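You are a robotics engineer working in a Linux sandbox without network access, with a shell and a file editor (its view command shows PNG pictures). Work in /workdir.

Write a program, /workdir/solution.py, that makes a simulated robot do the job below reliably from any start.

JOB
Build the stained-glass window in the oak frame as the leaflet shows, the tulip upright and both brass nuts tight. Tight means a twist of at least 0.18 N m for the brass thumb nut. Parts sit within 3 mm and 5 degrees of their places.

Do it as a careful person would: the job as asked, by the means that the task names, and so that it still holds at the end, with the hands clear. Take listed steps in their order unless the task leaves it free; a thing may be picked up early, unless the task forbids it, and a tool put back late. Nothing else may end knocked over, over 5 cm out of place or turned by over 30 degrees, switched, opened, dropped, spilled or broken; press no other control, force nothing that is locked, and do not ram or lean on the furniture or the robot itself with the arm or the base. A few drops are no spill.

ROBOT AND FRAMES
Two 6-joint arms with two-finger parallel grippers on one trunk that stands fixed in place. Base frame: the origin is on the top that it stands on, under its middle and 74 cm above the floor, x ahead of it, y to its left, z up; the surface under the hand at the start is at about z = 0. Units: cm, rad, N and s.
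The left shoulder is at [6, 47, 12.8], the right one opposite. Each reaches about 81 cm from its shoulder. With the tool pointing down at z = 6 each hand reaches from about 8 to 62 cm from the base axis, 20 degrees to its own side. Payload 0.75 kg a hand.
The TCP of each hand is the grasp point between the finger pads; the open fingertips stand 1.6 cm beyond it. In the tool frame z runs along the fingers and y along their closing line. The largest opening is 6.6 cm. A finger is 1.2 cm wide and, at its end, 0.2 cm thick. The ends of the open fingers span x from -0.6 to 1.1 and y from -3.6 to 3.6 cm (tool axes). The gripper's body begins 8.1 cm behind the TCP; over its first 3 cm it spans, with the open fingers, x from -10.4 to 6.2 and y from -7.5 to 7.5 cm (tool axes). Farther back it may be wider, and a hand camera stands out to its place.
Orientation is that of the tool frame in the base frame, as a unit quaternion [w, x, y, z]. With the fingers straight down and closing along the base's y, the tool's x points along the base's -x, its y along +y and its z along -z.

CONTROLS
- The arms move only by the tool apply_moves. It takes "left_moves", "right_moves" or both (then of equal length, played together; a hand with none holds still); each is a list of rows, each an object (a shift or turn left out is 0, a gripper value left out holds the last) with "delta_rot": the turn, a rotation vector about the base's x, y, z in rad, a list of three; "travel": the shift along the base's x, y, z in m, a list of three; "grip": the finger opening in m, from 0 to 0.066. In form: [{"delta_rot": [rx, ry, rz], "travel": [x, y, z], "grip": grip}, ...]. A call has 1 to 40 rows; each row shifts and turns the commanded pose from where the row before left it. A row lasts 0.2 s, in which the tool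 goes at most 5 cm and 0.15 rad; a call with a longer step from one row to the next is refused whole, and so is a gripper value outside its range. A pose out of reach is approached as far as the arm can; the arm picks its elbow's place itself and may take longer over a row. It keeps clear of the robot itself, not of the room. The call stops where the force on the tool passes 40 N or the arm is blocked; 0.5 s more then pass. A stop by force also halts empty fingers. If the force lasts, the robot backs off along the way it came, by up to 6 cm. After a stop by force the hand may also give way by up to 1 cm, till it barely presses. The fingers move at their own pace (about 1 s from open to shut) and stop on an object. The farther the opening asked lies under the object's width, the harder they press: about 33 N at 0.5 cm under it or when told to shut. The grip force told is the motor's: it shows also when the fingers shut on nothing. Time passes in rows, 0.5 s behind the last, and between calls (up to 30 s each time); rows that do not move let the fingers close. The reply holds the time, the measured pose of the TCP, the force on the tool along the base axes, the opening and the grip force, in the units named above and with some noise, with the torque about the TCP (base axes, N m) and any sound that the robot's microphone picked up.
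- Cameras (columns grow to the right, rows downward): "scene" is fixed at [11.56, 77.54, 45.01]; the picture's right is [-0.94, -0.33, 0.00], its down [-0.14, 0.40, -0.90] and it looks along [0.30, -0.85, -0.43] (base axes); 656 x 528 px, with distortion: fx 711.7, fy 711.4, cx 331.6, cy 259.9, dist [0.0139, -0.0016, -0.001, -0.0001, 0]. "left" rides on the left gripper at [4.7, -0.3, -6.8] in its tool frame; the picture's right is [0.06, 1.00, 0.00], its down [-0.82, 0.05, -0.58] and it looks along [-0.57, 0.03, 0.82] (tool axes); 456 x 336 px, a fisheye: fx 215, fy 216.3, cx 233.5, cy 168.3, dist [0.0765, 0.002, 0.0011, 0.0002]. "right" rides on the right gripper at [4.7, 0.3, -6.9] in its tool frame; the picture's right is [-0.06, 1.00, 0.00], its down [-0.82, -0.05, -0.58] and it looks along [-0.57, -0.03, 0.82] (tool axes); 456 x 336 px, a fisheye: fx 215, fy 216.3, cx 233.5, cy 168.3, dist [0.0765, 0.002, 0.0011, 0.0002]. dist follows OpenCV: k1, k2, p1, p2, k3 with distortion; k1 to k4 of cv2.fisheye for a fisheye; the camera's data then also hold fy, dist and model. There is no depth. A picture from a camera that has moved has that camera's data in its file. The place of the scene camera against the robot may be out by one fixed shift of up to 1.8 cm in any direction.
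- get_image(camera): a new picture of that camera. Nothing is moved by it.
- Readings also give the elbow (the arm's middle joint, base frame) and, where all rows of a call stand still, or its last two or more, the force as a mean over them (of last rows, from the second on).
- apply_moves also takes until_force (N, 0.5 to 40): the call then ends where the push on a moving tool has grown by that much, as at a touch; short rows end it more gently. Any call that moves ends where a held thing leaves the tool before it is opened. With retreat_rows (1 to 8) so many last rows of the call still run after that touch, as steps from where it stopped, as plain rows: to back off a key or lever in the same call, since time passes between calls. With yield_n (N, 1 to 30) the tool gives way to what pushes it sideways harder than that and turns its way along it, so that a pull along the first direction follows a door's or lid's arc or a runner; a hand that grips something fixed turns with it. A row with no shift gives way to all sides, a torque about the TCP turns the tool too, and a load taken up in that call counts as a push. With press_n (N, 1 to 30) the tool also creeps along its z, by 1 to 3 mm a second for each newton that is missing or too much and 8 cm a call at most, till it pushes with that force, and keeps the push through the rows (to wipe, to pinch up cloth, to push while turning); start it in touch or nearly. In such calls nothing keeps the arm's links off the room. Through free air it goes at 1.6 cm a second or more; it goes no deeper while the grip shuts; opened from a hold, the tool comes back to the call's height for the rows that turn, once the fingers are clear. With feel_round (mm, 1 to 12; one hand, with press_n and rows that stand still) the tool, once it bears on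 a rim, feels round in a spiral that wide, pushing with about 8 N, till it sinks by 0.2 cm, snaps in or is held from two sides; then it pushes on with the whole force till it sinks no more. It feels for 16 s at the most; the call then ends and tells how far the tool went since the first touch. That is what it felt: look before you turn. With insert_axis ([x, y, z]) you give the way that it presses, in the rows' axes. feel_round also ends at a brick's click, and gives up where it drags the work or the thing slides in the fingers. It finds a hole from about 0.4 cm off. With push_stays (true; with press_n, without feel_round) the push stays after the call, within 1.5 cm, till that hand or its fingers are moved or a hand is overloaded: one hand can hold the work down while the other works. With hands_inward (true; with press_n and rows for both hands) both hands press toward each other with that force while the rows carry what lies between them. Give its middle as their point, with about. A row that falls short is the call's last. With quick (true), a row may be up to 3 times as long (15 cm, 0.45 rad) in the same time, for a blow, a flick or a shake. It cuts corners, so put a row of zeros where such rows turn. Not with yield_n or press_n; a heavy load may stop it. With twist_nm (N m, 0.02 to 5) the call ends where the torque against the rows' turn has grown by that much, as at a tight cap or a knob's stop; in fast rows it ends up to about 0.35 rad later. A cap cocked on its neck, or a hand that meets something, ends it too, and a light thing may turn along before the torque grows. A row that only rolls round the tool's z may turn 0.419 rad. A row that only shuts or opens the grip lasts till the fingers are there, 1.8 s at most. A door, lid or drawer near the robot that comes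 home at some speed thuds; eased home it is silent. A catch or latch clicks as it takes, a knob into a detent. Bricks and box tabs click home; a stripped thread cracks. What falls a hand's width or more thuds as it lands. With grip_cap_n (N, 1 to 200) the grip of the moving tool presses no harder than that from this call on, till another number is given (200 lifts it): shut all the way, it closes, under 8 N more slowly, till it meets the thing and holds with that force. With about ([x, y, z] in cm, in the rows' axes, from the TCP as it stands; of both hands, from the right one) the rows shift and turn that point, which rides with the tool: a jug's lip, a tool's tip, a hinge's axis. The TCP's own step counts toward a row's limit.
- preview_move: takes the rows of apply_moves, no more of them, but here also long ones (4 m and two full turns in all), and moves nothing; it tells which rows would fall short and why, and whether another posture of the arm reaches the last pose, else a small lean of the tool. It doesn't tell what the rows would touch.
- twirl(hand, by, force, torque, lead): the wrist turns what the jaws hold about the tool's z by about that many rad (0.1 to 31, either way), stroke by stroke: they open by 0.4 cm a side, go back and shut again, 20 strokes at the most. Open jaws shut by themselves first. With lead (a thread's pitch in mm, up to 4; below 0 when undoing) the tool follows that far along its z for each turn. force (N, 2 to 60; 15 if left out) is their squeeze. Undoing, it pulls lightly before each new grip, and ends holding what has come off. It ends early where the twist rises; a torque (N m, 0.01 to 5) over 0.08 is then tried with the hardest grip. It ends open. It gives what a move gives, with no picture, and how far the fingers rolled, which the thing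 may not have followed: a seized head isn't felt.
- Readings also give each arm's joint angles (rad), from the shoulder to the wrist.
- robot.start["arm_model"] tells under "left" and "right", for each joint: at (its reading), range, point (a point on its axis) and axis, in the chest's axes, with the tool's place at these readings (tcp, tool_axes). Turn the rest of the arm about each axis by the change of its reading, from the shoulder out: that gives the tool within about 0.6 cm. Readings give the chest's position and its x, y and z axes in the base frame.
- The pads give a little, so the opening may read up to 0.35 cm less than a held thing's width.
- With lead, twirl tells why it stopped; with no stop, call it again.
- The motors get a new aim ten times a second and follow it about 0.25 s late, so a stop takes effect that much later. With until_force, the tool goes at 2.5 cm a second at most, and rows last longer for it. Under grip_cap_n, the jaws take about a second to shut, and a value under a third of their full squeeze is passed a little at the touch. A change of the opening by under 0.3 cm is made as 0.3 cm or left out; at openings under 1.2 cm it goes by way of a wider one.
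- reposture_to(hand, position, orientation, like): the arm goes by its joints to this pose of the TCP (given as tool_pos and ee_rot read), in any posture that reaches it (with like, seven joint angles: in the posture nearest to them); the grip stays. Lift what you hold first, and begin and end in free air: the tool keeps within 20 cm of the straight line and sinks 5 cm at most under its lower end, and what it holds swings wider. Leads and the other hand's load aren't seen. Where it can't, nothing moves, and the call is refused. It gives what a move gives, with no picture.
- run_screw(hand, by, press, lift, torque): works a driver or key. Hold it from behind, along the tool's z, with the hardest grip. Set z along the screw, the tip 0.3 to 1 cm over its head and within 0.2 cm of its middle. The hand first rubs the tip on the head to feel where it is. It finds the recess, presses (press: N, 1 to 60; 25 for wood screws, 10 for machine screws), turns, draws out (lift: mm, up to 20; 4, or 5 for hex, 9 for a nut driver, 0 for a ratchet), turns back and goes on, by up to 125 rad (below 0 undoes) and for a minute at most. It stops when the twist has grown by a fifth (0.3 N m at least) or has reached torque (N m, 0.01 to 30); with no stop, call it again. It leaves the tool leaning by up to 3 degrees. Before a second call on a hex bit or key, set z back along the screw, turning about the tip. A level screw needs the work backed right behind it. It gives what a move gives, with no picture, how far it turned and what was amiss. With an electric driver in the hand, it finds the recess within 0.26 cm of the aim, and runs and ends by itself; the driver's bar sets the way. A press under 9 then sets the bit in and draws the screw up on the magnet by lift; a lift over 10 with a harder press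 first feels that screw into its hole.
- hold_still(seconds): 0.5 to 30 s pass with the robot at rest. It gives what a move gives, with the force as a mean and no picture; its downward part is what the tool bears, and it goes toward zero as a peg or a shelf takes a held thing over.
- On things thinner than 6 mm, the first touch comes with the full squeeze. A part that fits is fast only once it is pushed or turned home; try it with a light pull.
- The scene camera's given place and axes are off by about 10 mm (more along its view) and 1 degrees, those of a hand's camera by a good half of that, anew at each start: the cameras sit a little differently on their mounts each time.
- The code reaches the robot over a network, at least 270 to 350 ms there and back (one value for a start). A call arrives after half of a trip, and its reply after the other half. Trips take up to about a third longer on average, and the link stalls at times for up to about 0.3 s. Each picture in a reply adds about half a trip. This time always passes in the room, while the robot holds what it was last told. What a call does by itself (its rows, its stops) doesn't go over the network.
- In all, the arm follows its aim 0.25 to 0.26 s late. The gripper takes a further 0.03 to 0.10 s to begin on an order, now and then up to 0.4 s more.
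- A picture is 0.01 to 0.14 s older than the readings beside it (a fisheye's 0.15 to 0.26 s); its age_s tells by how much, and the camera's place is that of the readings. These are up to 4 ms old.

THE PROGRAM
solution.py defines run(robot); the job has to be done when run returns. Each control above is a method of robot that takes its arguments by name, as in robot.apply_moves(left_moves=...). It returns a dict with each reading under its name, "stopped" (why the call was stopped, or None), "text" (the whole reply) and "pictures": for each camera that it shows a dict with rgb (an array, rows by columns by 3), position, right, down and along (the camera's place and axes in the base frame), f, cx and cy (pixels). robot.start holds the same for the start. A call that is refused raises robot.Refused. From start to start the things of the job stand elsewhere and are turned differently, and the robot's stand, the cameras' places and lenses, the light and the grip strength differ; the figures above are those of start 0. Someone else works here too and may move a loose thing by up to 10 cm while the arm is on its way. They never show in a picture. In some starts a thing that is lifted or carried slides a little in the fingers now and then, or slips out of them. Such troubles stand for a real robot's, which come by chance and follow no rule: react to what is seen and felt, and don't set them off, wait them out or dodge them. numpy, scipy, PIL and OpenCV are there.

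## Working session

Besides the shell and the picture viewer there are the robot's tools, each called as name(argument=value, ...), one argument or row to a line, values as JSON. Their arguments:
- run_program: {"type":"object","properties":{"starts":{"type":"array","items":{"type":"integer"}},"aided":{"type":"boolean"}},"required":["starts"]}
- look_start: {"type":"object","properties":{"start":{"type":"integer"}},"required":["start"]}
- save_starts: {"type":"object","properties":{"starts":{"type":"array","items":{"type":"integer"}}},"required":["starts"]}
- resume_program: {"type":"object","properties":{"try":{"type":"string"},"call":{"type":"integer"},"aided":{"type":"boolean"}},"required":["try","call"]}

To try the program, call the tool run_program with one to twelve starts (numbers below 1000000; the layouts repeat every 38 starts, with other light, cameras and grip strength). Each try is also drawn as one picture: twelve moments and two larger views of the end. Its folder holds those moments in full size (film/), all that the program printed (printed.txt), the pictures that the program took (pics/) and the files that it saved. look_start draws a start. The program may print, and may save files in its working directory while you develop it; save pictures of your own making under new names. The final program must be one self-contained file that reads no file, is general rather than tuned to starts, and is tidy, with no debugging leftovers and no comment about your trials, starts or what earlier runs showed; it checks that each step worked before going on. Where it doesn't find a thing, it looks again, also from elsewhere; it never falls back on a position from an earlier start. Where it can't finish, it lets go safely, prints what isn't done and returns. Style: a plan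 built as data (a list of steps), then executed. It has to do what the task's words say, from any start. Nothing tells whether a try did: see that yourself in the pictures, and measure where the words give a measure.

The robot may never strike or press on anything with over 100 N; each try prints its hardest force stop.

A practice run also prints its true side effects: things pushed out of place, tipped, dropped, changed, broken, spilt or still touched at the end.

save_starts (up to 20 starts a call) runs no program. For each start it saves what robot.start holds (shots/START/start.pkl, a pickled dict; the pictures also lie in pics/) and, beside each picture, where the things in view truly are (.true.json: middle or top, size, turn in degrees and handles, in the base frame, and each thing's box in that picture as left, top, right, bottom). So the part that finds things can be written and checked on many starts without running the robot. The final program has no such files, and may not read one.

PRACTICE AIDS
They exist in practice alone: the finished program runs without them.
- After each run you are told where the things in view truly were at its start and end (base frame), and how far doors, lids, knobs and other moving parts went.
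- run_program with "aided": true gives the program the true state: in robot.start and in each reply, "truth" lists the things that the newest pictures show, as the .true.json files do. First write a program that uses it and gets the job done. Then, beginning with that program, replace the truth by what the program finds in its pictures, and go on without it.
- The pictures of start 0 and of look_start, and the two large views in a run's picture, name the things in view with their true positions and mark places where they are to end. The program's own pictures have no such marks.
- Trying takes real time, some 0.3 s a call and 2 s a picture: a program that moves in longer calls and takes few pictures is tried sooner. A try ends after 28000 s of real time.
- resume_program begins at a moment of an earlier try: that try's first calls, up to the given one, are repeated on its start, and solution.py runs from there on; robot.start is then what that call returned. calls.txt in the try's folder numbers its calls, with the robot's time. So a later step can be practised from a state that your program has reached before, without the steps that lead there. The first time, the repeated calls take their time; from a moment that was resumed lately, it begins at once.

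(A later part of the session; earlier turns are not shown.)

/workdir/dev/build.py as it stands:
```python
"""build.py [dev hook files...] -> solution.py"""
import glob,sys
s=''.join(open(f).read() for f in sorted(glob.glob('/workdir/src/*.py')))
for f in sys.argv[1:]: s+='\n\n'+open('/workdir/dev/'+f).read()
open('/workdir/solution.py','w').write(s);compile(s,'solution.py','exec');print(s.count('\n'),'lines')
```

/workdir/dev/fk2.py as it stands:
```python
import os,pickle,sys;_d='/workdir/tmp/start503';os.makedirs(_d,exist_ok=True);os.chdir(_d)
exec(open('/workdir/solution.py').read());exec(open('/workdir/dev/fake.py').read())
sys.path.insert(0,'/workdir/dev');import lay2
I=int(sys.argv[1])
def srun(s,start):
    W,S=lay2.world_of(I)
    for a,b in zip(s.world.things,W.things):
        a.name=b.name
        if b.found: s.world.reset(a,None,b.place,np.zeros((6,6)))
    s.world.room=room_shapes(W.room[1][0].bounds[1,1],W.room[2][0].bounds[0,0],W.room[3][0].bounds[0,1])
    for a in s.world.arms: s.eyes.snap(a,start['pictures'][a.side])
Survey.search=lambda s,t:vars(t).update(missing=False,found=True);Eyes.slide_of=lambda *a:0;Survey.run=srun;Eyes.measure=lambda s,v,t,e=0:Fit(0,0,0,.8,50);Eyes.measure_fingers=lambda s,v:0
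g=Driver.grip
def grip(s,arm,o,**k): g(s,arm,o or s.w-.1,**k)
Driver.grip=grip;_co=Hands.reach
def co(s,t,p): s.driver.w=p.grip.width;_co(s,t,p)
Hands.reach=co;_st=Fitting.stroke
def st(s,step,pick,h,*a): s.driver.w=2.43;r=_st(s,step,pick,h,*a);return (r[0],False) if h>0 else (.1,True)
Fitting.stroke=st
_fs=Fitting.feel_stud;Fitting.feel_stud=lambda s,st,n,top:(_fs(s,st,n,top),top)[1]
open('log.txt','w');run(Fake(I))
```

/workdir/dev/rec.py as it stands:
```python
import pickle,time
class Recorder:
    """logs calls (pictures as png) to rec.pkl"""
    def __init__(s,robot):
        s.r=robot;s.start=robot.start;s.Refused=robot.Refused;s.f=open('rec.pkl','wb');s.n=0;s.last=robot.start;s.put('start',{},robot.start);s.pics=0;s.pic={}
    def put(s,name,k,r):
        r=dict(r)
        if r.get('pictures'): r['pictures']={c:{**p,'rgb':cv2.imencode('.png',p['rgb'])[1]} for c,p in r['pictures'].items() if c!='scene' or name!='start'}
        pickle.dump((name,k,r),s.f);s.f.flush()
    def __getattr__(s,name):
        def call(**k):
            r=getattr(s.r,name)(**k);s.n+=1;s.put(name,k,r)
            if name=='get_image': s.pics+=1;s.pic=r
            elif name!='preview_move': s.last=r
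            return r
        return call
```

```bash
cd /workdir && cat src/90_run.py src/80_shift.py src/35_kinds.py
```

```text
# ---------------------------------------------------------------- the plan

# A step names what is done with which part, and the part's place in the frame.
Step = namedtuple('Step', 'action part place')
COLUMN, STRIP_LEVEL = 2 * SOCKET_U, BASE_TOP + PANE_HEIGHT + HEART / 2
PLAN = [
    Step('stand', 'long strip', shift(-SOCKET_U, 0, SOCKET_FLOOR)),
    Step('stand', 'long strip', shift(SOCKET_U, 0, SOCKET_FLOOR)),
    Step('slide', 'blue pane', shift(-COLUMN, 0, BASE_TOP)),
    Step('slide', 'leaf pane', shift(0, 0, BASE_TOP)),
    Step('slide', 'blue pane', shift(COLUMN, 0, BASE_TOP)),
    Step('slide', 'short strip', shift(-COLUMN, 0, STRIP_LEVEL)),
    Step('slide', 'short strip', shift(0, 0, STRIP_LEVEL)),
    Step('slide', 'short strip', shift(COLUMN, 0, STRIP_LEVEL)),
    Step('slide', 'amber pane', shift(-COLUMN, 0, STRIP_LEVEL + HEART / 2)),
    Step('slide', 'tulip pane', shift(0, 0, STRIP_LEVEL + HEART / 2)),
    Step('slide', 'amber pane', shift(COLUMN, 0, STRIP_LEVEL + HEART / 2)),
    Step('cap', 'top rail', shift(0, 0, POST_TOP)),
    Step('screw', 'brass nut', shift(-STUD_U, 0, POST_TOP + RAIL_HEIGHT)),
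    Step('screw', 'brass nut', shift(STUD_U, 0, POST_TOP + RAIL_HEIGHT)),
]
ATTEMPTS = 14


class Builder:
    """Carries out the steps of the plan."""

    def __init__(self, robot):
        self.robot, self.world = robot, World(robot.start)
        self.driver = Driver(robot, self.world)
        self.eyes = Eyes(robot, self.world, self.driver)
        self.planner = Planner(self.world)
        self.hands = Hands(self.world, self.driver, self.eyes)
        self.survey = Survey(self.world, self.driver, self.eyes)
        self.frame = self.survey.frame
        self.fitting = Fitting(self.world, self.driver, self.eyes, self.planner, self.hands, self.frame)
        self.shifter = Shifter(self.world, self.driver, self.planner, self.hands, self.survey, self.fitting)

    def parts_for(self, step):
        """The parts that can serve for a step; the one in a hand or in the frame, if there is one, comes alone."""
        parts = [thing for thing in self.world.things if thing.name == step.part and not thing.built]
        for thing in [self.frame] + parts:
            if thing.missing:
                self.survey.search(thing)
        if not any(part.known() for part in parts):
            self.survey.search(parts[0])
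        begun = [part for part in parts if part.parent is self.frame or isinstance(part.parent, Arm)]
        return begun or [part for part in parts if part.known()]

    def fetch(self, step, parts):
        """Brings one of the parts into a hand that can seat it, by way of the other hand or the table if need be."""
        seat, part = self.fitting.seat(step), parts[0]
        outlook = self.planner.outlook(part, seat)
        for _ in range(8):
            if not isinstance(part.parent, Arm):
                part, pick = self.planner.choose(parts, outlook)
                if pick is None:
                    for thing in parts:
                        thing.missing = True
                    raise Trouble(f'no hand can bring the {step.part} to its place')
                self.hands.take(part, pick)
            arm, held, parts = part.parent, self.hands.held_grip(part.parent), [part]
            own = self.planner.placings(part, seat, arm, [held])[0][0]
            pick, meeting = self.planner.takeover(part, arm, held, outlook, own)
            place = self.planner.stopover(part, arm, held, outlook, pick.cost if pick else own)
            if place is not None:
                self.hands.put_down(arm, place)
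            elif pick:
                self.hands.hand_over(part, pick, meeting)
            else:
                return part
        raise Trouble(f'the {step.part} does not come into a hand that can seat it')

    def attempt(self, step):
        parts = self.parts_for(step)
        part = parts[0]
        self.shifter.ensure_reach(PLAN[len(self.fitting.built()):])
        on_stud = step.action == 'screw' and part.parent is self.frame
        if not on_stud:
            part = self.fetch(step, parts)
            self.fitting.insert(step, part)
        if step.action == 'screw':
            self.fitting.screw(step, part)
        part.built = True

    def carry_out(self, step):
        """Tries a step until it works. A small part that makes trouble again and again in a hand is taken anew."""
        in_hand = 0
        for remaining in reversed(range(ATTEMPTS)):
            try:
                return self.attempt(step)
            except Trouble as trouble:
                if not remaining:
                    raise
                print(f'Trying again, as {trouble}.')
            in_hand = (in_hand + 1) * any(arm.load for arm in self.world.arms)
            for arm in self.world.arms:
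                if in_hand >= 3 and arm.load and arm.load.kind in (SHORT, NUT, RAIL):
                    part, in_hand = arm.load, 0
                    self.lay_down(arm, False)
                    part.missing = part is not arm.load

    def lay_down(self, arm, anyhow):
        for place in self.planner.resting_places(arm.load, arm, self.hands.held_grip(arm), anyhow)[:3]:
            with contextlib.suppress(Trouble):
                if arm.load:
                    self.hands.put_down(arm, place)

    def clear_hands(self):
        """Lays down whatever is still held, and takes the arms out of the way."""
        for arm in self.world.arms:
            if arm.load:
                self.lay_down(arm, True)
        for arm in self.world.arms:
            with contextlib.suppress(Trouble):
                self.driver.park(arm)


def run(robot):
    builder, done = Builder(robot), 0
    try:
        builder.survey.run(robot.start)
        for step in PLAN:
            builder.carry_out(step)
            done += 1
        print('The window is built and both nuts are tight.')
    except Trouble as trouble:
        print(f'Stopped, as {trouble}. Not done: ' + ', '.join(f'{step.action} the {step.part}' for step in PLAN[done:]))
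    finally:
        builder.clear_hands()


# ---------------------------------------------------------------- bringing the frame within reach

SLIDE = 4.1


class Shifter:
    """Slides the frame a little, if the hands cannot get at all its places where it stands."""

    def __init__(self, world, driver, planner, hands, survey, fitting):
        self.world, self.driver, self.planner, self.hands = world, driver, planner, hands
        self.survey, self.fitting, self.frame = survey, fitting, survey.frame
        self.checked, self.goal = np.zeros(2), None

    def hardships(self, steps, place):
        """What each of the steps costs at the least, with the frame at that place."""
        before, costs = self.world.save(), []
        self.frame.place = place
        for step in steps:
            part = next(thing for thing in self.world.things if thing.name == step.part and not thing.built)
            costs.append(min(cost for arm in self.world.arms
                             for cost, _, _ in self.planner.placings(part, self.fitting.seat(step), arm, part.kind.grips)))
            if step.action == 'stand':
                part.parent, part.place, part.built = self.frame, step.place, True
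        self.world.restore(before)
        return np.array(costs)

    def best_drag(self, goal):
        """The pick of a post that is still off its goal, and the frame's pose once it is drawn there; or None."""
        place, obstacles, best = self.frame.world(), self.planner.surroundings(self.frame), (np.inf, None)
        for pick in (pick for arm in self.world.arms for pick in self.planner.picks(self.frame, place, arm)):
            post = np.sign(pick.tool[0, 3]) * POST_U * X
            way, along = carry(goal, post) - carry(place, post), post[0] * (carry(goal, post) - carry(place, -post))
            end = shift(*carry(goal, post)) @ turn(Z, np.arctan2(along[1], along[0])) @ shift(*-post)
            if norm(way) > 0.7 and pick.cost < best[0]:
                cost = pick.cost + path_costs(pick.arm, (end @ pick.tool)[None, None], obstacles, pick.opening, 0.03).max()
                best = min(best, (cost, (pick, end)), key=lambda entry: entry[0])
        return best[1]

    def drag(self, pick, end):
        """Takes a post low down and draws it over the table; the frame's other end trails."""
        arm = pick.arm
        self.driver.park(arm.other)
        try:
            self.hands.reach(self.frame, pick)
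            self.driver.grip(arm, 0.0)
            target, lead = end @ invert(self.frame.world()) @ arm.world(), np.zeros(2)
            for _ in range(5):
                self.driver.glide(arm, shift(*lead) @ target, 0.4, touching=True)
                lag = (target - arm.world())[:2, 3]
                lead += lag * min(1, 1.5 / norm(lag))
                if norm(lag) < 0.4:
                    break
            self.world.reset(self.frame, None, shift(*-lag) @ end, FLAT)
            self.driver.relax(arm)
        finally:
            self.frame.missing = True
            self.frame.failed_picks += (arm.world(),)
            self.driver.grip(arm, pick.opening)
            self.hands.back_off(arm)
        self.survey.search(self.frame)

    def better_place(self, steps):
        """The free place nearby at which the steps cost least."""
        others = self.world.room[1:] + self.world.shapes([self.frame] + self.fitting.built())
        places = np.array([shift(*carry(turn(Z, angle * DEG), SLIDE * X)) @ self.frame.world() for angle in range(0, 360, 30)])
        costs = [np.minimum(self.hardships(steps, place), 60).sum() for place in places]
        return places[np.argmin(costs - 5 * shape_clearance(FRAME.shape, places, others, 3.0))]

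    def ensure_reach(self, steps):
        place = self.frame.world()
        if any(arm.load for arm in self.world.arms) or norm(place[:2, 3] - self.checked) < 1:
            return
        if self.goal is None and np.isinf(self.hardships(steps, place)).any():
            self.goal = self.better_place(steps)
        for _ in range(0 if self.goal is None else 4):
            drag = self.best_drag(self.goal)
            if drag is None:
                break
            self.drag(*drag)
        self.checked, self.goal = self.frame.world()[:2, 3].copy(), None


# ---------------------------------------------------------------- the things of the job

# A thing rests in one of a few ways. Each gives its pose against the middle of its footprint, the
# footprint's length, width and height, how far the pose may be off that, and how rare it is.
Rest = namedtuple('Rest', 'place footprint doubt rarity', defaults=(0.0,))
# A grip is the tool's pose against the thing, the width between the fingers, how poor the hold is,
# and how hard it is to seat the thing with it.
Grip = namedtuple('Grip', 'tool width cost seating')
# The twins of a kind are the turns that leave its shape as it is.
Kind = namedtuple('Kind', 'name shape material rests twins grips', defaults=((), ()))
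TIPPED, FALLEN, NEVER = 0.02, 0.06, np.inf
PAD = np.array([0.35, 0.0, 0.9])
FLAT, LOOSE = spread(0.9, 0.9, 0.01, 0.03, 0.03, 3.5), spread(0.6, 0.4, 0.4, 4, 2.5, 2.5)
PROPPED = spread(0.6, 0.6, 0.6, 6, 6, 4)
STAYED, NUDGED = spread(0.01, 0.01, 0, 0, 0, 0.03), spread(0.8, 0.8, 0, 0, 0, 3)
BOTH_WAYS = np.eye(4), turn(Z, np.pi)
LYING = turn(Y, np.pi / 2) @ turn(Z, np.pi / 2)


def grips(closing, along, width, spots, leans, depth=np.inf, seating=0.0):
    """Grips on spots of (x, y, z, cost) that close along one axis and come along another, leaned about the first.

    The fingertips go no farther along the second axis than `depth`.
    """
    result = []
    for (*spot, cost), lean, y in itertools.product(spots, leans, (closing, -closing)):
        z = carry(turn(closing, lean * DEG), along)
        axes = np.stack([np.cross(y, z), y, z], 1)
        tool = pose(axes, spot - axes @ PAD)
        too_deep = (carry(tool, fingertips(0.0)) @ along).max() - depth
        result.append(Grip(shift(*-along * max(too_deep, 0)) @ tool, width, cost, seating))
    return result


def fingertips(*openings):
    """The corners of the fingertips, first those of one finger and then the other's."""
    return np.array([(x, side * opening / 2, FINGERTIP) for side in (-1, 1) for opening in openings for x in (-0.3, 0.97)])


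def half_turns(middle):
    return [shift(z=middle) @ turn(axis, np.pi) @ shift(z=-middle) for axis in (0 * X, X, Y, Z)]


FRAME = Kind(
    'oak frame', Shape(frame_solids()), OAK, [Rest(np.eye(4), (26.0, 8.6, BASE_TOP), FLAT)], [np.eye(4)],
    [grip for closing in (X, Y) for x in (-POST_U, POST_U)
     for grip in grips(closing, -Z, 2.3, [(x, 0, 5.2, 0)], (-75, -60, -45, 45, 60, 75), seating=NEVER)])
RACK = Kind('pane rack', Shape(rack_solids()), PLY, [Rest(np.eye(4), (16.0, 22.0, BOARD_TOP), FLAT)])
BOARD = Kind('strip board', Shape(board_solids()), PLY, [Rest(way, (16.0, 25.0, BOARD_TOP), FLAT) for way in BOTH_WAYS])
STANDS = FRAME, RACK, BOARD
LEAFLET = Kind('leaflet', Shape(leaflet_solids(), 0.4), PAPER, [])
RAIL = Kind(
    'top rail', Shape(rail_solids()), OAK,
    [Rest(place, (23.6, 2.4, 1.6), LOOSE, rarity) for place, rarity in [
        (shift(z=RAIL_LIP + 0.1), 0.0), *[(way @ shift(y=0.2, z=0.9) @ turn(X, 22 * DEG), TIPPED) for way in BOTH_WAYS],
        (shift(z=RAIL_HEIGHT) @ turn(X, np.pi), FALLEN),
        *[(way @ shift(y=0.45, z=1.2) @ turn(X, np.pi / 2), FALLEN) for way in BOTH_WAYS]]],
    BOTH_WAYS,
    grips(Y, -Z, 2.4, [(0, 0, 0.8, 0)], range(-40, 41, 10))
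    + grips(Y, -Z, 2.4, [(3, 0, 0.8, 1)], range(-30, 41, 10))
    + grips(Y, -Z, 2.4, [(6, 0, 0.8, 3)], range(-30, 61, 10))
    + grips(Y, Z, 2.4, [(0, 0, 0.3, 1), (4, 0, 0.3, 2)], range(-30, 31, 15), seating=NEVER)
    + grips(Z, -Y, 1.9, [(0, 0.6, 0.45, 1), (4, 0.6, 0.45, 2)], range(-30, 31, 15), seating=NEVER))
NUT = Kind(
    'brass nut', Shape(nut_solids()), BRASS,
    [Rest(np.eye(4), (2.3, 2.3, 1.2), spread(0.4, 0.4, 0.2, 3, 3, 0.1))]
    + [Rest(turn(Z, angle * DEG) @ shift(-0.8, 0, height) @ turn(Y, tilt * DEG), (2.3, 2.3, 1.2),
            spread(0.5, 0.5, 0.2, 0.1, 5, 20), FALLEN) for tilt, height in ((119, 1.68), (90, 1.2)) for angle in range(0, 360, 45)],
    [turn(Z, angle * DEG) for angle in range(0, 360, 15)],
    [grip for lean in range(0, 91, 10) for grip in grips(Y, -Z, 2.56, [(-0.3 * np.sin(lean * DEG), 0, 0.85, 0)], [lean], -0.25)])
SHORT = Kind(
    'short strip', Shape(short_solids()), LEAD,
    [Rest(place, (5.6, 1.1, 0.8), spread(0.4, 0.3, 0.2, 3, 7, 5), rarity)
     for place, rarity in ((shift(z=0.6), 0.0), (shift(z=0.45) @ turn(X, np.pi / 2), 0.115))],
    half_turns(0.0),
    grips(Y, -Z, 0.9, [(0, 0, 0.4, 0), (1.2, 0, 0.4, 1)], range(-50, 51, 10), 0.38)
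    + grips(Z, -Y, 1.2, [(0, 0.2, 0, 1), (1.6, 0.2, 0, 0)], range(-45, 46, 15), 0.25, seating=NEVER)
    + grips(X, -Z, 6.0, [(0, 0, 0.1, 3)], range(0, 46, 15), 0.38, seating=NEVER)
    + grips(X, -Y, 6.0, [(0, 0.1, 0, 3)], range(0, 31, 15), 0.25, seating=NEVER))
LONG = Kind(
    'long strip', Shape(long_solids()), LEAD,
    [Rest(shift(z=0.45) @ LYING @ shift(z=-LONG_LENGTH / 2), (LONG_LENGTH, 1.2, 0.8), LOOSE, FALLEN)],
    half_turns(LONG_LENGTH / 2),
    [grip for height, seating in ((9.2, 0), (12, 2), (15, 16))
     for grip in grips(X, -Z, 1.2, [(0, 0, height, (height - 9.2) / 3)], range(50, 91, 10), seating=seating)]
    + grips(X, -Z, 1.2, [(0, 0, 17.3, 3)], range(0, 91, 15), seating=26)
    + grips(Y, -Z, 0.9, [(0, 0, 17.3, 3)], range(0, 91, 15), seating=26))
ENDLESS = Shape([solid._replace(corners=solid.corners * (1, 1, 1.6) - 0.3 * LONG_LENGTH * Z) for solid in long_solids()])
PANE = Kind(
    'pane', Shape(pane_solids()), STAINED,
    [Rest(shift(z=0.2) @ LYING @ shift(z=-PANE_HEIGHT / 2), (PANE_HEIGHT, PANE_WIDTH, 0.4), LOOSE, FALLEN)],
    BOTH_WAYS,
    grips(Y, -Z, 0.4, [(0, 0, 6.8, 0), (1.3, 0, 6.8, 0.5)], range(-50, 51, 10))
    + grips(Y, -Z, 0.4, [(2.0, 0, 3.8, 0), (2.0, 0, 2.2, 0.5), (2.0, 0, 5.5, 0.5)], range(45, 106, 15), seating=NEVER)
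    + grips(X, -Z, 6.0, [(0, 0, 6.2, 2), (0, 0, 4.5, 2)], range(30, 91, 15), seating=NEVER)
    + grips(X, -Z, 6.0, [(0, 0, 3.0, 2)], range(90, 136, 15), seating=NEVER))
# For each pane: the colours of its ground and of its motif, and the motif's right half as sheared
# blobs of (x, z, half width, half height, bluntness, shear).
MOTIFS = {
    'blue pane': ((-0.23, 0.35), (0.11, -0.11), [(0, 3.8, 1.95, 2.2, 1, 0)]),
    'amber pane': ((0.39, -0.73), (0.19, 0.04), [(0, 3.8, 2.1, 2.5, 0.65, 0)]),
    'leaf pane': ((0.13, -0.01), (-0.27, -0.44), [(1.12, 3.4, 0.75, 2.6, 2, 0.36), (0, 3.8, 0.3, 9, 2, 0)]),
    'tulip pane': ((0.14, -0.01), (0.89, 0.22), [(0, 4.3, 1.0, 2.1, 2, 0), (1.1, 4.3, 0.85, 1.9, 2, 0.3)])}
```

```bash
cd /workdir && cat src/55_eyes.py
```

```text
# ---------------------------------------------------------------- looking

LIKE = 0.5


class Ground:
    """The table from above, put together from several views, at some height over whatever things rest on."""

    CORNER, SIZE = np.array([-8.0, -76.0]), np.array([82.0, 136.0])

    def __init__(self, views, scene, height, material, cell):
        self.cell = cell
        grid = self.CORNER + cell * np.indices((self.SIZE / cell).astype(int)[::-1])[::-1].transpose(1, 2, 0)
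        points = np.dstack([grid, support_height(scene, grid.reshape(-1, 2)).reshape(grid.shape[:2]) + height])
        total, self.weight = np.zeros((*grid.shape[:2], 4), np.float32), np.full(grid.shape[:2], 1e-6, np.float32)
        for view in views:
            pixels, sight = view.pixels(points), norm(points - view.pose[:3, 3])
            coarse = 4.0 * np.indices(view.size[::-1] // 4)[::-1].reshape(2, -1).T
            depth = view.cast(view.rays(coarse), view.robot_parts + scene)[0].reshape(view.size[::-1] // 4)
            free = look_up(cv2.erode(depth.astype(np.float32), np.ones((3, 3))), pixels / 4) > sight - 4
            weight = (view.shows(pixels) & free) * (view.pose[2, 3] / sight) ** 2 * (30 / sight) ** 3
            total += weight[..., None] * look_up(np.dstack([view.colours(), view.materials(0)[material]]), pixels)
            self.weight += weight
        total /= self.weight[..., None]
        self.seen, self.points = self.weight > 0.01, points
        self.suits = np.where(self.seen, total[..., 3] / 255, 0.3).astype(np.float32)
        slopes = gradients(cv2.GaussianBlur(total[..., :3] * np.float32((3, 2, 1)), (0, 0), 0.8))
        inside = cv2.erode(self.seen.astype(np.uint8), np.ones((5, 5)))
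        self.edges = [inside * part / (slopes[0] + slopes[2] + 0.05 ** 2) for part in slopes]

    def matches(self, length, width, count, wanted):
        """The poses at which a rectangle of the material suits it best, with their marks."""
        rim = min(0.6 + 0.15 * width, 2.0)
        reach = int((np.hypot(length, width) / 2 + 2 * rim) / self.cell)
        y, x = self.cell * (np.indices((2 * reach + 1,) * 2) - reach)
        angles = np.arange(0, np.pi, np.clip(0.7 * width / length, 3 * DEG, 6 * DEG if length > 3 else 45 * DEG))
        best, heading = np.full(self.suits.shape, -1, np.float32), np.zeros(self.suits.shape)
        for angle in angles:
            cos, sin = np.cos(angle), np.sin(angle)
            u, v = np.abs(cos * x + sin * y) - length / 2, np.abs(cos * y - sin * x) - width / 2
            out = np.maximum(u, v)
            inside, ring, band = out < 0, (out > 0.3 * rim) & (out < 1.3 * rim), np.exp(-(out / (0.35 * rim)) ** 2)
            nx, ny = np.where(u > v, cos, -sin), np.where(u > v, sin, cos)
            kernels = [inside / inside.sum() - 0.6 * ring / ring.sum()]
            kernels += [0.8 * band / band.sum() * part for part in (nx * nx - 0.3, 2 * nx * ny, ny * ny - 0.3)]
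            marks = sum(cv2.filter2D(layer, -1, kernel.astype(np.float32))
                        for layer, kernel in zip([self.suits] + self.edges, kernels))
            heading[marks > best] = angle
            best = np.maximum(best, marks)
        best[~wanted(self.points)] = -1
        for _ in range(count):
            at = np.unravel_index(best.argmax(), best.shape)
            yield best[at], shift(*self.points[at][:2]) @ turn(Z, heading[at])
            best[norm(self.points[..., :2] - self.points[at][:2]) < 1.0 + 0.25 * length] = -1


class Face:
    """A pane's plane, put together from several views, in which its motif is looked for up to `reach` away."""

    CELL = 0.2

    def __init__(self, views, scene, place, reach):
        self.middle, self.reach = place @ shift(z=PANE_HEIGHT / 2), reach
        self.x, self.z = self.square(reach + 5)
        total, weight = np.zeros((*self.x.shape, 2), np.float32), np.full(self.x.shape, 1e-12, np.float32)
        for view in views:
            off_face = carry(invert(self.middle), view.pose[:3, 3])[1]
            points = carry(self.middle, np.dstack([self.x, np.full(self.x.shape, 0.2 * np.sign(off_face)), self.z]))
            pixels, sight = view.pixels(points), norm(points - view.pose[:3, 3])
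            free = view.shows(pixels) & (abs(off_face) > 0.15 * sight)
            free[free] = view.cast(unit(points[free] - view.pose[:3, 3]), scene + view.robot_parts)[0] > sight[free] - 0.3
            share = free * (20 * abs(off_face) / sight ** 2) ** 3
            total += share[..., None] * look_up(view.colours(), pixels)[..., :2]
            weight += share
        self.colours, self.seen = total / weight[..., None], np.float32(weight > 1e-9)

    def square(self, half):
        steps = self.CELL * np.arange(-round(half / self.CELL), round(half / self.CELL) + 1)
        return np.meshgrid(steps, steps)

    def find(self, name, angles=(0.0,)):
        """How well the pane's motif suits the best of the poses in the plane, up to 1, and that pose."""
        ground, motif, blobs = MOTIFS[name]
        step = np.subtract(motif, ground)
        share = (self.colours - ground) @ step / (step @ step)
        foreign = norm(self.colours - ground - share.clip(-0.3, 1.3)[..., None] * step) / norm(step)
        side = np.float32(np.clip(3 * share - 1.5, -1, 1) * np.exp(-(foreign / 0.35) ** 2)) * self.seen
        (across, up), best = self.square(5), (-1.0, None)
        for angle in angles:
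            x, z = np.abs(np.cos(angle) * across - np.sin(angle) * up), np.sin(angle) * across + np.cos(angle) * up
            inside, z = (x < PANE_WIDTH / 2) & (np.abs(z) < PANE_HEIGHT / 2), z + PANE_HEIGHT / 2
            drawn = np.any([np.abs((x - cx - shear * (z - cz)) / wide) ** power + np.abs((z - cz) / high) ** power < 1
                            for cx, cz, wide, high, power, shear in blobs], 0)
            marks = 0
            for sign, zone in ((0.5, inside & drawn), (-0.5, inside & ~drawn)):
                total, seen = (cv2.filter2D(layer, -1, np.float32(zone / zone.sum())) for layer in (side, self.seen))
                marks = marks + sign * total / (0.8 * np.maximum(seen, 0.4) + 0.2)
            marks[np.hypot(self.x, self.z) > self.reach + 0.01] = -1
            at = np.unravel_index(marks.argmax(), marks.shape)
            place = self.middle @ shift(self.x[at], 0, self.z[at]) @ turn(Y, angle) @ shift(z=-PANE_HEIGHT / 2)
            best = max(best, (marks[at], place), key=lambda entry: entry[0])
        return best


def support_height(scene, spots):
    """The height of the table, or of the board or base on it, under these spots."""
    height = np.zeros(len(spots))
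    for shape, place in scene:
        for kind in STANDS:
            if shape is kind.shape:
                length, width, top = kind.rests[0].footprint
                local = carry(invert(place), np.c_[spots, height])[:, :2]
                height[(np.abs(local) < (length / 2, width / 2)).all(1)] = top
    return height


def propped(shape, place, scene):
    """The pose that a thing takes if it is let down there onto the table and onto the low things on it."""
    middle, points, zenith = carry(place, shape.middle), carry(place, shape.rim), np.r_[place[:2, 3], 300.0]
    rays = unit(points * (1, 1, 0) - zenith)
    depth = zenith[2] / -rays[:, 2]
    for other, at in scene:
        which, hit, _ = other.cast(carry(invert(at), zenith), rays @ at[:3, :3], depth)
        depth[which] = hit
    ground = zenith[2] + depth * rays[:, 2]
    slopes = 0.02 * (np.indices((41, 41)).reshape(2, -1).T - 20)
    lifts = (np.where(ground < 4, ground, 0) - points[:, 2] - slopes @ (points - middle)[:, :2].T).max(1)
    best = (lifts + 0.5 * norm(slopes)).argmin()
    return shift(*middle + lifts[best] * Z) @ turn(np.cross(np.r_[slopes[best], 0], Z), 1.0) @ shift(*-middle) @ place


def in_sight(eye, points, scene):
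    """The share of the points that nothing hides from there."""
    rays, hidden = unit(points - eye), np.zeros(len(points), bool)
    for shape, place in scene:
        hidden[shape.cast(carry(invert(place), eye), rays @ place[:3, :3], norm(points - eye) - 1.5)[0]] = True
    return 1 - hidden.mean()


class Eyes:
    """Takes pictures and brings what they show into the filter."""

    def __init__(self, robot, world, driver):
        self.robot, self.world, self.driver = robot, world, driver

    def snap(self, arm, picture=None):
        picture = picture or self.robot.get_image(camera=arm.side)['pictures'][arm.side]
        self.world.arm_moved(arm, solve_joints(arm.side, camera_pose(picture) @ invert(arm.mount)))
        arm.table = table_colour(picture['rgb'], arm.table)
        view = View(picture, arm.table)
        view.arm, view.joints, view.opening, view.other = arm, arm.joints, arm.opening, arm.other.shapes()
        return self.aim(view)

    def aim(self, view):
        """Gives a view the pose that is now thought right for it."""
        tool = view.arm.tool_at(view.joints)
        view.pose = tool @ view.arm.camera.place
        view.robot_parts = [(finger_shape(round(view.opening, 1)), tool)] + view.other + TRUNK
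        return view

    @contextlib.contextmanager
    def back_at(self, view):
        """Lets the filter go back to the posture in which a view was taken."""
        now = view.arm.joints
        self.world.arm_moved(view.arm, view.joints)
        yield self.aim(view)
        self.world.arm_moved(view.arm, now)

    def measure_fingers(self, view):
        """Learns from the fingers' outline how the camera sits on its mount."""
        arm = view.arm
        with self.back_at(view):
            view.robot_parts = []
            seen = fit([view], finger_shape(round(view.opening, 2)), arm.world(), self.world.doubt(arm, arm.camera), [],
                       lambda points: points[:, 2] > -2.3)
            if seen.quality > 0.6:
                self.world.learn(arm, arm.camera, seen._replace(information=seen.information / 3, pull=seen.pull / 3))
        return seen

    def measure(self, view, thing, enough=0.45):
        """Fits a thing to a view, and learns from that if it suits."""
        with self.back_at(view):
            seen = fit([view], thing.kind.shape, thing.world(), self.world.doubt(thing, view.arm.camera),
                       self.world.shapes([thing]))
            if seen.quality > enough and seen.amount > 6:
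                self.world.learn(thing, view.arm.camera, seen)
        return seen

    def follow(self, view, thing, doubts, enough=0.45):
        """Fits a thing that may have shifted by one of these covariances; a wider one has to suit clearly better."""
        before, best, after = self.world.save(), None, None
        for doubt in doubts:
            needed = max(best.quality + 0.08, enough + 0.1) if best else enough
            self.world.restore(before)
            self.world.loosen(thing, doubt)
            seen = self.measure(view, thing, needed)
            if best is None or seen.quality > needed and seen.amount > 6:
                best, after = seen, self.world.save()
            if best.quality > 0.72 or best.amount <= 6:
                break
        self.world.restore(after)
        return best

    def face(self, views, pane, place, reach):
        return Face(list(map(self.aim, views)), self.world.shapes([pane]), place, reach)

    def slide_of(self, view, strip):
        """How far a long strip has slid along itself, by where its long edges are seen to end."""
        outline = Outline(self.aim(view), ENDLESS, strip.world(), self.world.shapes([strip]))
        if len(outline.points) < 10:
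            return 0.0
        support = outline.weight * (agreement(*outline.measure(strip.world(), 2.0)[:2]) - 0.4)
        slides = np.arange(-20, 21) * 0.25
        covered = np.abs(outline.points[:, 2] - LONG_LENGTH / 2 - slides[:, None]) < LONG_LENGTH / 2
        marks = covered @ support - (0.9 + 0.4 * np.abs(slides)) * (slides != 0)
        return slides[marks.argmax()]

    def shown(self, view, thing):
        """How much of a thing's edges a view should show."""
        return Outline(self.aim(view), thing.kind.shape, thing.world(), self.world.shapes([thing])).weight.sum()

    def best_views(self, views, thing, count):
        amounts = [self.shown(view, thing) for view in views]
        return [views[i] for i in np.argsort(amounts)[::-1][:count] if amounts[i] > 6]

    def try_out(self, thing, parent, place, covariance, views):
        """Supposes a thing to be about there. Gives how well the views bear that out, and the filter after them."""
        before = self.world.save()
        self.world.reset(thing, parent, place, covariance)
        fits = []
        for view in self.best_views(views, thing, 3):
            fits.append(self.measure(view, thing, 0.3))
            if fits[0].quality < 0.3:
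                break
        quality = sum(seen.quality * seen.amount for seen in fits) / (sum(seen.amount for seen in fits) + 10)
        if thing.kind is PANE:
            quality = 0.4 * quality + 0.6 * self.face(views, thing, thing.world(), 0.2).find(thing.name)[0]
        others = self.world.shapes([thing] + [other for other in self.world.things if other.parent is thing])
        overlap = thing.kind.shape.overlap(thing.world(), others + TRUNK)
        after = self.world.save()
        self.world.restore(before)
        return quality - overlap, after

    def suppose(self, thing, place, views, rests, good=0.72):
        """Tries the ways in which a thing may rest about there; gives the best mark and the filter after it."""
        best, guesses = (-1.0, None), [(place @ rest.place, rest, rest.doubt) for rest in rests]
        for guess, rest, _ in guesses[:] if rests[-1].rarity == FALLEN and thing.kind is not NUT else ():
            leaning = propped(thing.kind.shape, guess, self.world.shapes([thing]))
            if np.abs(carry(leaning, thing.kind.shape.corners) - carry(guess, thing.kind.shape.corners)).max() > 0.4:
                guesses.append((leaning, rest, PROPPED))
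        for guess, rest, doubt in guesses:
            to_thing = adjoint(invert(rest.place))
            quality, state = self.try_out(thing, None, guess, to_thing @ doubt @ to_thing.T, views)
            best = max(best, (quality - rest.rarity, state), key=lambda entry: entry[0])
            if best[0] > good:
                break
        return best

    def suppose_there(self, thing, views, good=0.72):
        """Tries the ways in which a loose thing may rest where it is thought to be."""
        spot, along = thing.middle()[:2], thing.world()[:2, thing.kind.shape.half.argmax()]
        place = shift(*spot, *support_height(self.world.shapes(), spot[None])) @ turn(Z, np.arctan2(along[1], along[0]))
        return self.suppose(thing, place, views, thing.kind.rests, good)

    def on_table(self, spots):
        """Which of these spots lie on the part of the table that belongs to the job."""
        inside = [shape.rough_distance(spots) > 1.0 for shape, _ in self.world.room[1:4]]
        inside += [norm(spots[..., :2] - at[:2]) > 10 for at in SHOULDERS.values()]
        return np.all(inside, 0) & (spots[..., 0] > -4) & (spots[..., 1] < 42)

    def candidates(self, kind, count, views, wanted, fallen):
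        """Places where things of a kind may rest, each with its mark and its ways of resting.

        A place counts for less where a close look has found nothing.
        """
        scene, rests = self.world.shapes(), [rest for rest in kind.rests if fallen or rest.rarity != FALLEN]
        taken = [thing.middle()[:2] for thing in self.world.things if thing.kind is kind and thing.known()]
        length, width, height = rests[0].footprint
        ground = Ground(list(map(self.aim, views)), scene, height, kind.material, 0.25 if width < 3 else 0.5)
        highest = 0 if kind in STANDS else BASE_TOP if fallen and kind.material != OAK else BOARD_TOP
        for mark, place in ground.matches(length, width, count + 3, lambda spots: self.on_table(spots) & wanted(spots)):
            place[2, 3] = support_height(scene, place[None, :2, 3])[0]
            if place[2, 3] <= highest and all(norm(place[:2, 3] - spot) > 2 for spot in taken):
                yield mark - 0.12 * sum(norm(place[:2, 3] - spot[:2]) < 3 for spot in self.world.blanks), place, rests

    def find(self, things, views, wanted=lambda spots: True, fallen=False):
        """Looks for things of one kind in the views, and tells whether all were found."""
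        for thing in things:
            thing.parent, thing.found = None, False
        spots = sorted(self.candidates(things[0].kind, len(things), views, wanted, fallen), key=lambda spot: -spot[0])
        for thing in things:
            best = 1.1, None, None
            for number, (mark, place, rests) in enumerate(spots):
                if mark + 0.33 < best[0]:
                    break
                quality, state = self.suppose(thing, place, views, rests)
                if quality > 0.3 and mark + quality / 2 > best[0]:
                    best = mark + quality / 2, state, number
            if best[1] is None:
                return False
            self.world.restore(best[1])
            del spots[best[2]]
        return True

    def find_pane(self, pane, views, centre, radius):
        """Looks by its motif for a pane that lies within a circle, and tells whether it was found."""
        finds = [self.face(views, pane, shift(*centre[:2], height) @ PANE.rests[0].place, radius)
                 .find(pane.name, np.arange(0, 360, 10) * DEG) for height in np.arange(0, BASE_TOP, 1.1)]
        place, best = max(finds, key=lambda find: find[0])[1], (LIKE, None)
        leaning = propped(PANE.shape, place, self.world.shapes([pane]))
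        for guess, doubt in ((leaning, spread(0.3, 0.1, 0.3, 2, 4, 2)), (place, spread(0.4, 0.7, 0.4, 12, 4, 12))):
            middle = adjoint(shift(z=PANE_HEIGHT / 2))
            quality, state = self.try_out(pane, None, guess, middle @ doubt @ middle.T, views)
            best = max(best, (quality - FALLEN * (guess is place), state), key=lambda entry: entry[0])
        if best[1]:
            self.world.restore(best[1])
        return bool(best[1])

    def face_colours(self, pane, views):
        """The colours over a pane's face, and the heights at which they lie."""
        grid = np.array(list(itertools.product(np.linspace(-2.6, 2.6, 12), [0], np.linspace(1.4, 6.2, 14))))
        total, weight = np.zeros(grid.shape), np.zeros(len(grid))
        for view in map(self.aim, views):
            off_face = carry(invert(pane.world()), view.pose[:3, 3])[1]
            points = carry(pane.world(), grid + 0.2 * np.sign(off_face) * Y)
            pixels, sight = view.pixels(points), norm(points - view.pose[:3, 3])
            free = view.cast(view.rays(pixels), self.world.shapes() + view.robot_parts)[0] > sight - 0.3
            share = (free & view.shows(pixels)) * (abs(off_face) / sight ** 2) ** 3
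            total += share[:, None] * look_up(view.colours(), pixels[None])[0]
            weight += share
        return total[weight > 0, :2] / weight[weight > 0, None], grid[weight > 0, 2]

    def stances(self, arm, target, distance, rise, count=3000):
        """Random readings at which the camera shows a point above its fingers, and its poses there."""
        heading, rise = RANDOM.uniform(0, 2 * np.pi, count), RANDOM.uniform(*rise, count) * DEG
        back = np.c_[np.cos(heading) * np.cos(rise), np.sin(heading) * np.cos(rise), np.sin(rise)]
        right = unit(np.cross(-back, Z))
        angles = np.c_[RANDOM.uniform(-np.pi, np.pi, count), RANDOM.uniform(-24, -14, count) * DEG]
        axes = np.stack([right, np.cross(-back, right), -back], -1) @ Rotation.from_euler('ZX', angles).as_matrix()
        cameras = poses(axes, target + back * RANDOM.uniform(*distance, (count, 1)))
        joints = arm.joints_for(cameras @ invert(arm.camera.place))
        usable = joint_room(arm.side, joints) > 0.1
        return joints[usable], cameras[usable]

    def go_to_see(self, arm, points, distance, rise, dislike, scene, earlier=(), keep_off=()):
        """Takes the camera to where it sees these points, if it can, and otherwise than in the earlier views.

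        `dislike` rates the directions from the points to the camera.
        """
        target = np.mean(points, 0)
        joints, cameras = self.stances(arm, target, distance, rise)
        places, sights = cameras[:, :3, 3], unit(carry(invert(cameras), np.array(points)))
        backs = unit(places - target)
        cost = 0.5 * norm(places - target) + 0.08 * way_between(joints, arm.joints) + dislike(backs)
        cost += 10 * (np.abs(sights[..., 1] + 0.3) > 0.28).mean(1)
        cost += sum(30 * np.maximum(backs @ unit(view.pose[:3, 3] - target) - 0.6, 0) for view in earlier)
        order = np.argsort(cost)[:600]
        obstacles = self.world.obstacles(arm) + list(keep_off)
        scene = scene + TRUNK + arm.other.shapes()
        failures = 0
        for batch in np.array_split(order, 10):
            for index in batch[clearance(arm, joints[batch], obstacles) > 2.4] if len(batch) else ():
                if in_sight(places[index], points, scene) > 0.6:
                    try:
                        self.driver.travel(arm, joints[index])
                        return True
                    except Trouble:
                        failures += 1
                        if failures > 2:
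                            return False
        return False

    def view_of(self, points, distance, rise, dislike, scene, earlier=()):
        """A view of these points by the nearest hand that gets to see them; or None."""
        for arm in sorted(self.world.arms, key=lambda arm: norm(np.mean(points, 0) - SHOULDERS[arm.side])):
            if not arm.load:
                self.driver.park(arm.other)
                self.driver.grip(arm, WIDEST)
                if self.go_to_see(arm, points, distance, rise, dislike, scene, earlier):
                    return self.snap(arm)
        return None
```

```bash
cd /workdir && sed -i 's/^CAP=2800;DROPS=.*/CAP=3800;DROPS={503:[1,5],662:[9],674:[9],680:[11],682:[12]}/' dev/h_7.py && sed -i 's/^g=Driver.grip$/Face.find=lambda s,name,angles=(0,):(0.9,s.middle@shift(z=-PANE_HEIGHT\/2))\ng=Driver.grip/' dev/fk2.py && python3 dev/build.py rec.py ck.py h_7.py && rm -f tmp/start503/ck_*.pkl; timeout 570 python3 dev/fk2.py 3 2>&1 | tail -30; ls runs | sed 's/.*start//' | sort -n | uniq | tr '\n' ' '
```

```text
2896 lines
done 14 t=1517 cpu=107 ['1@45:the long strip has slipped out of the fingers', '5@186:the short strip has slipped out of the finge']
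0 1 2 3 4 5 6 7 8 10 11 13 15 16 17 18 19 20 22 23 24 26 27 29 30 32 33 34 35 36 37 38 39 43 47 50 52 58 59 63 66 69 76 114 380 383 384 386 389 392 393 399 401 406 411 413 420 422 423 425 429 432 440 443 445 446 447 455 536 539 544 546 553 554 559 562 564 566 567 568 609 616 618 623 624 625 626 628 631 632 633 645 
```

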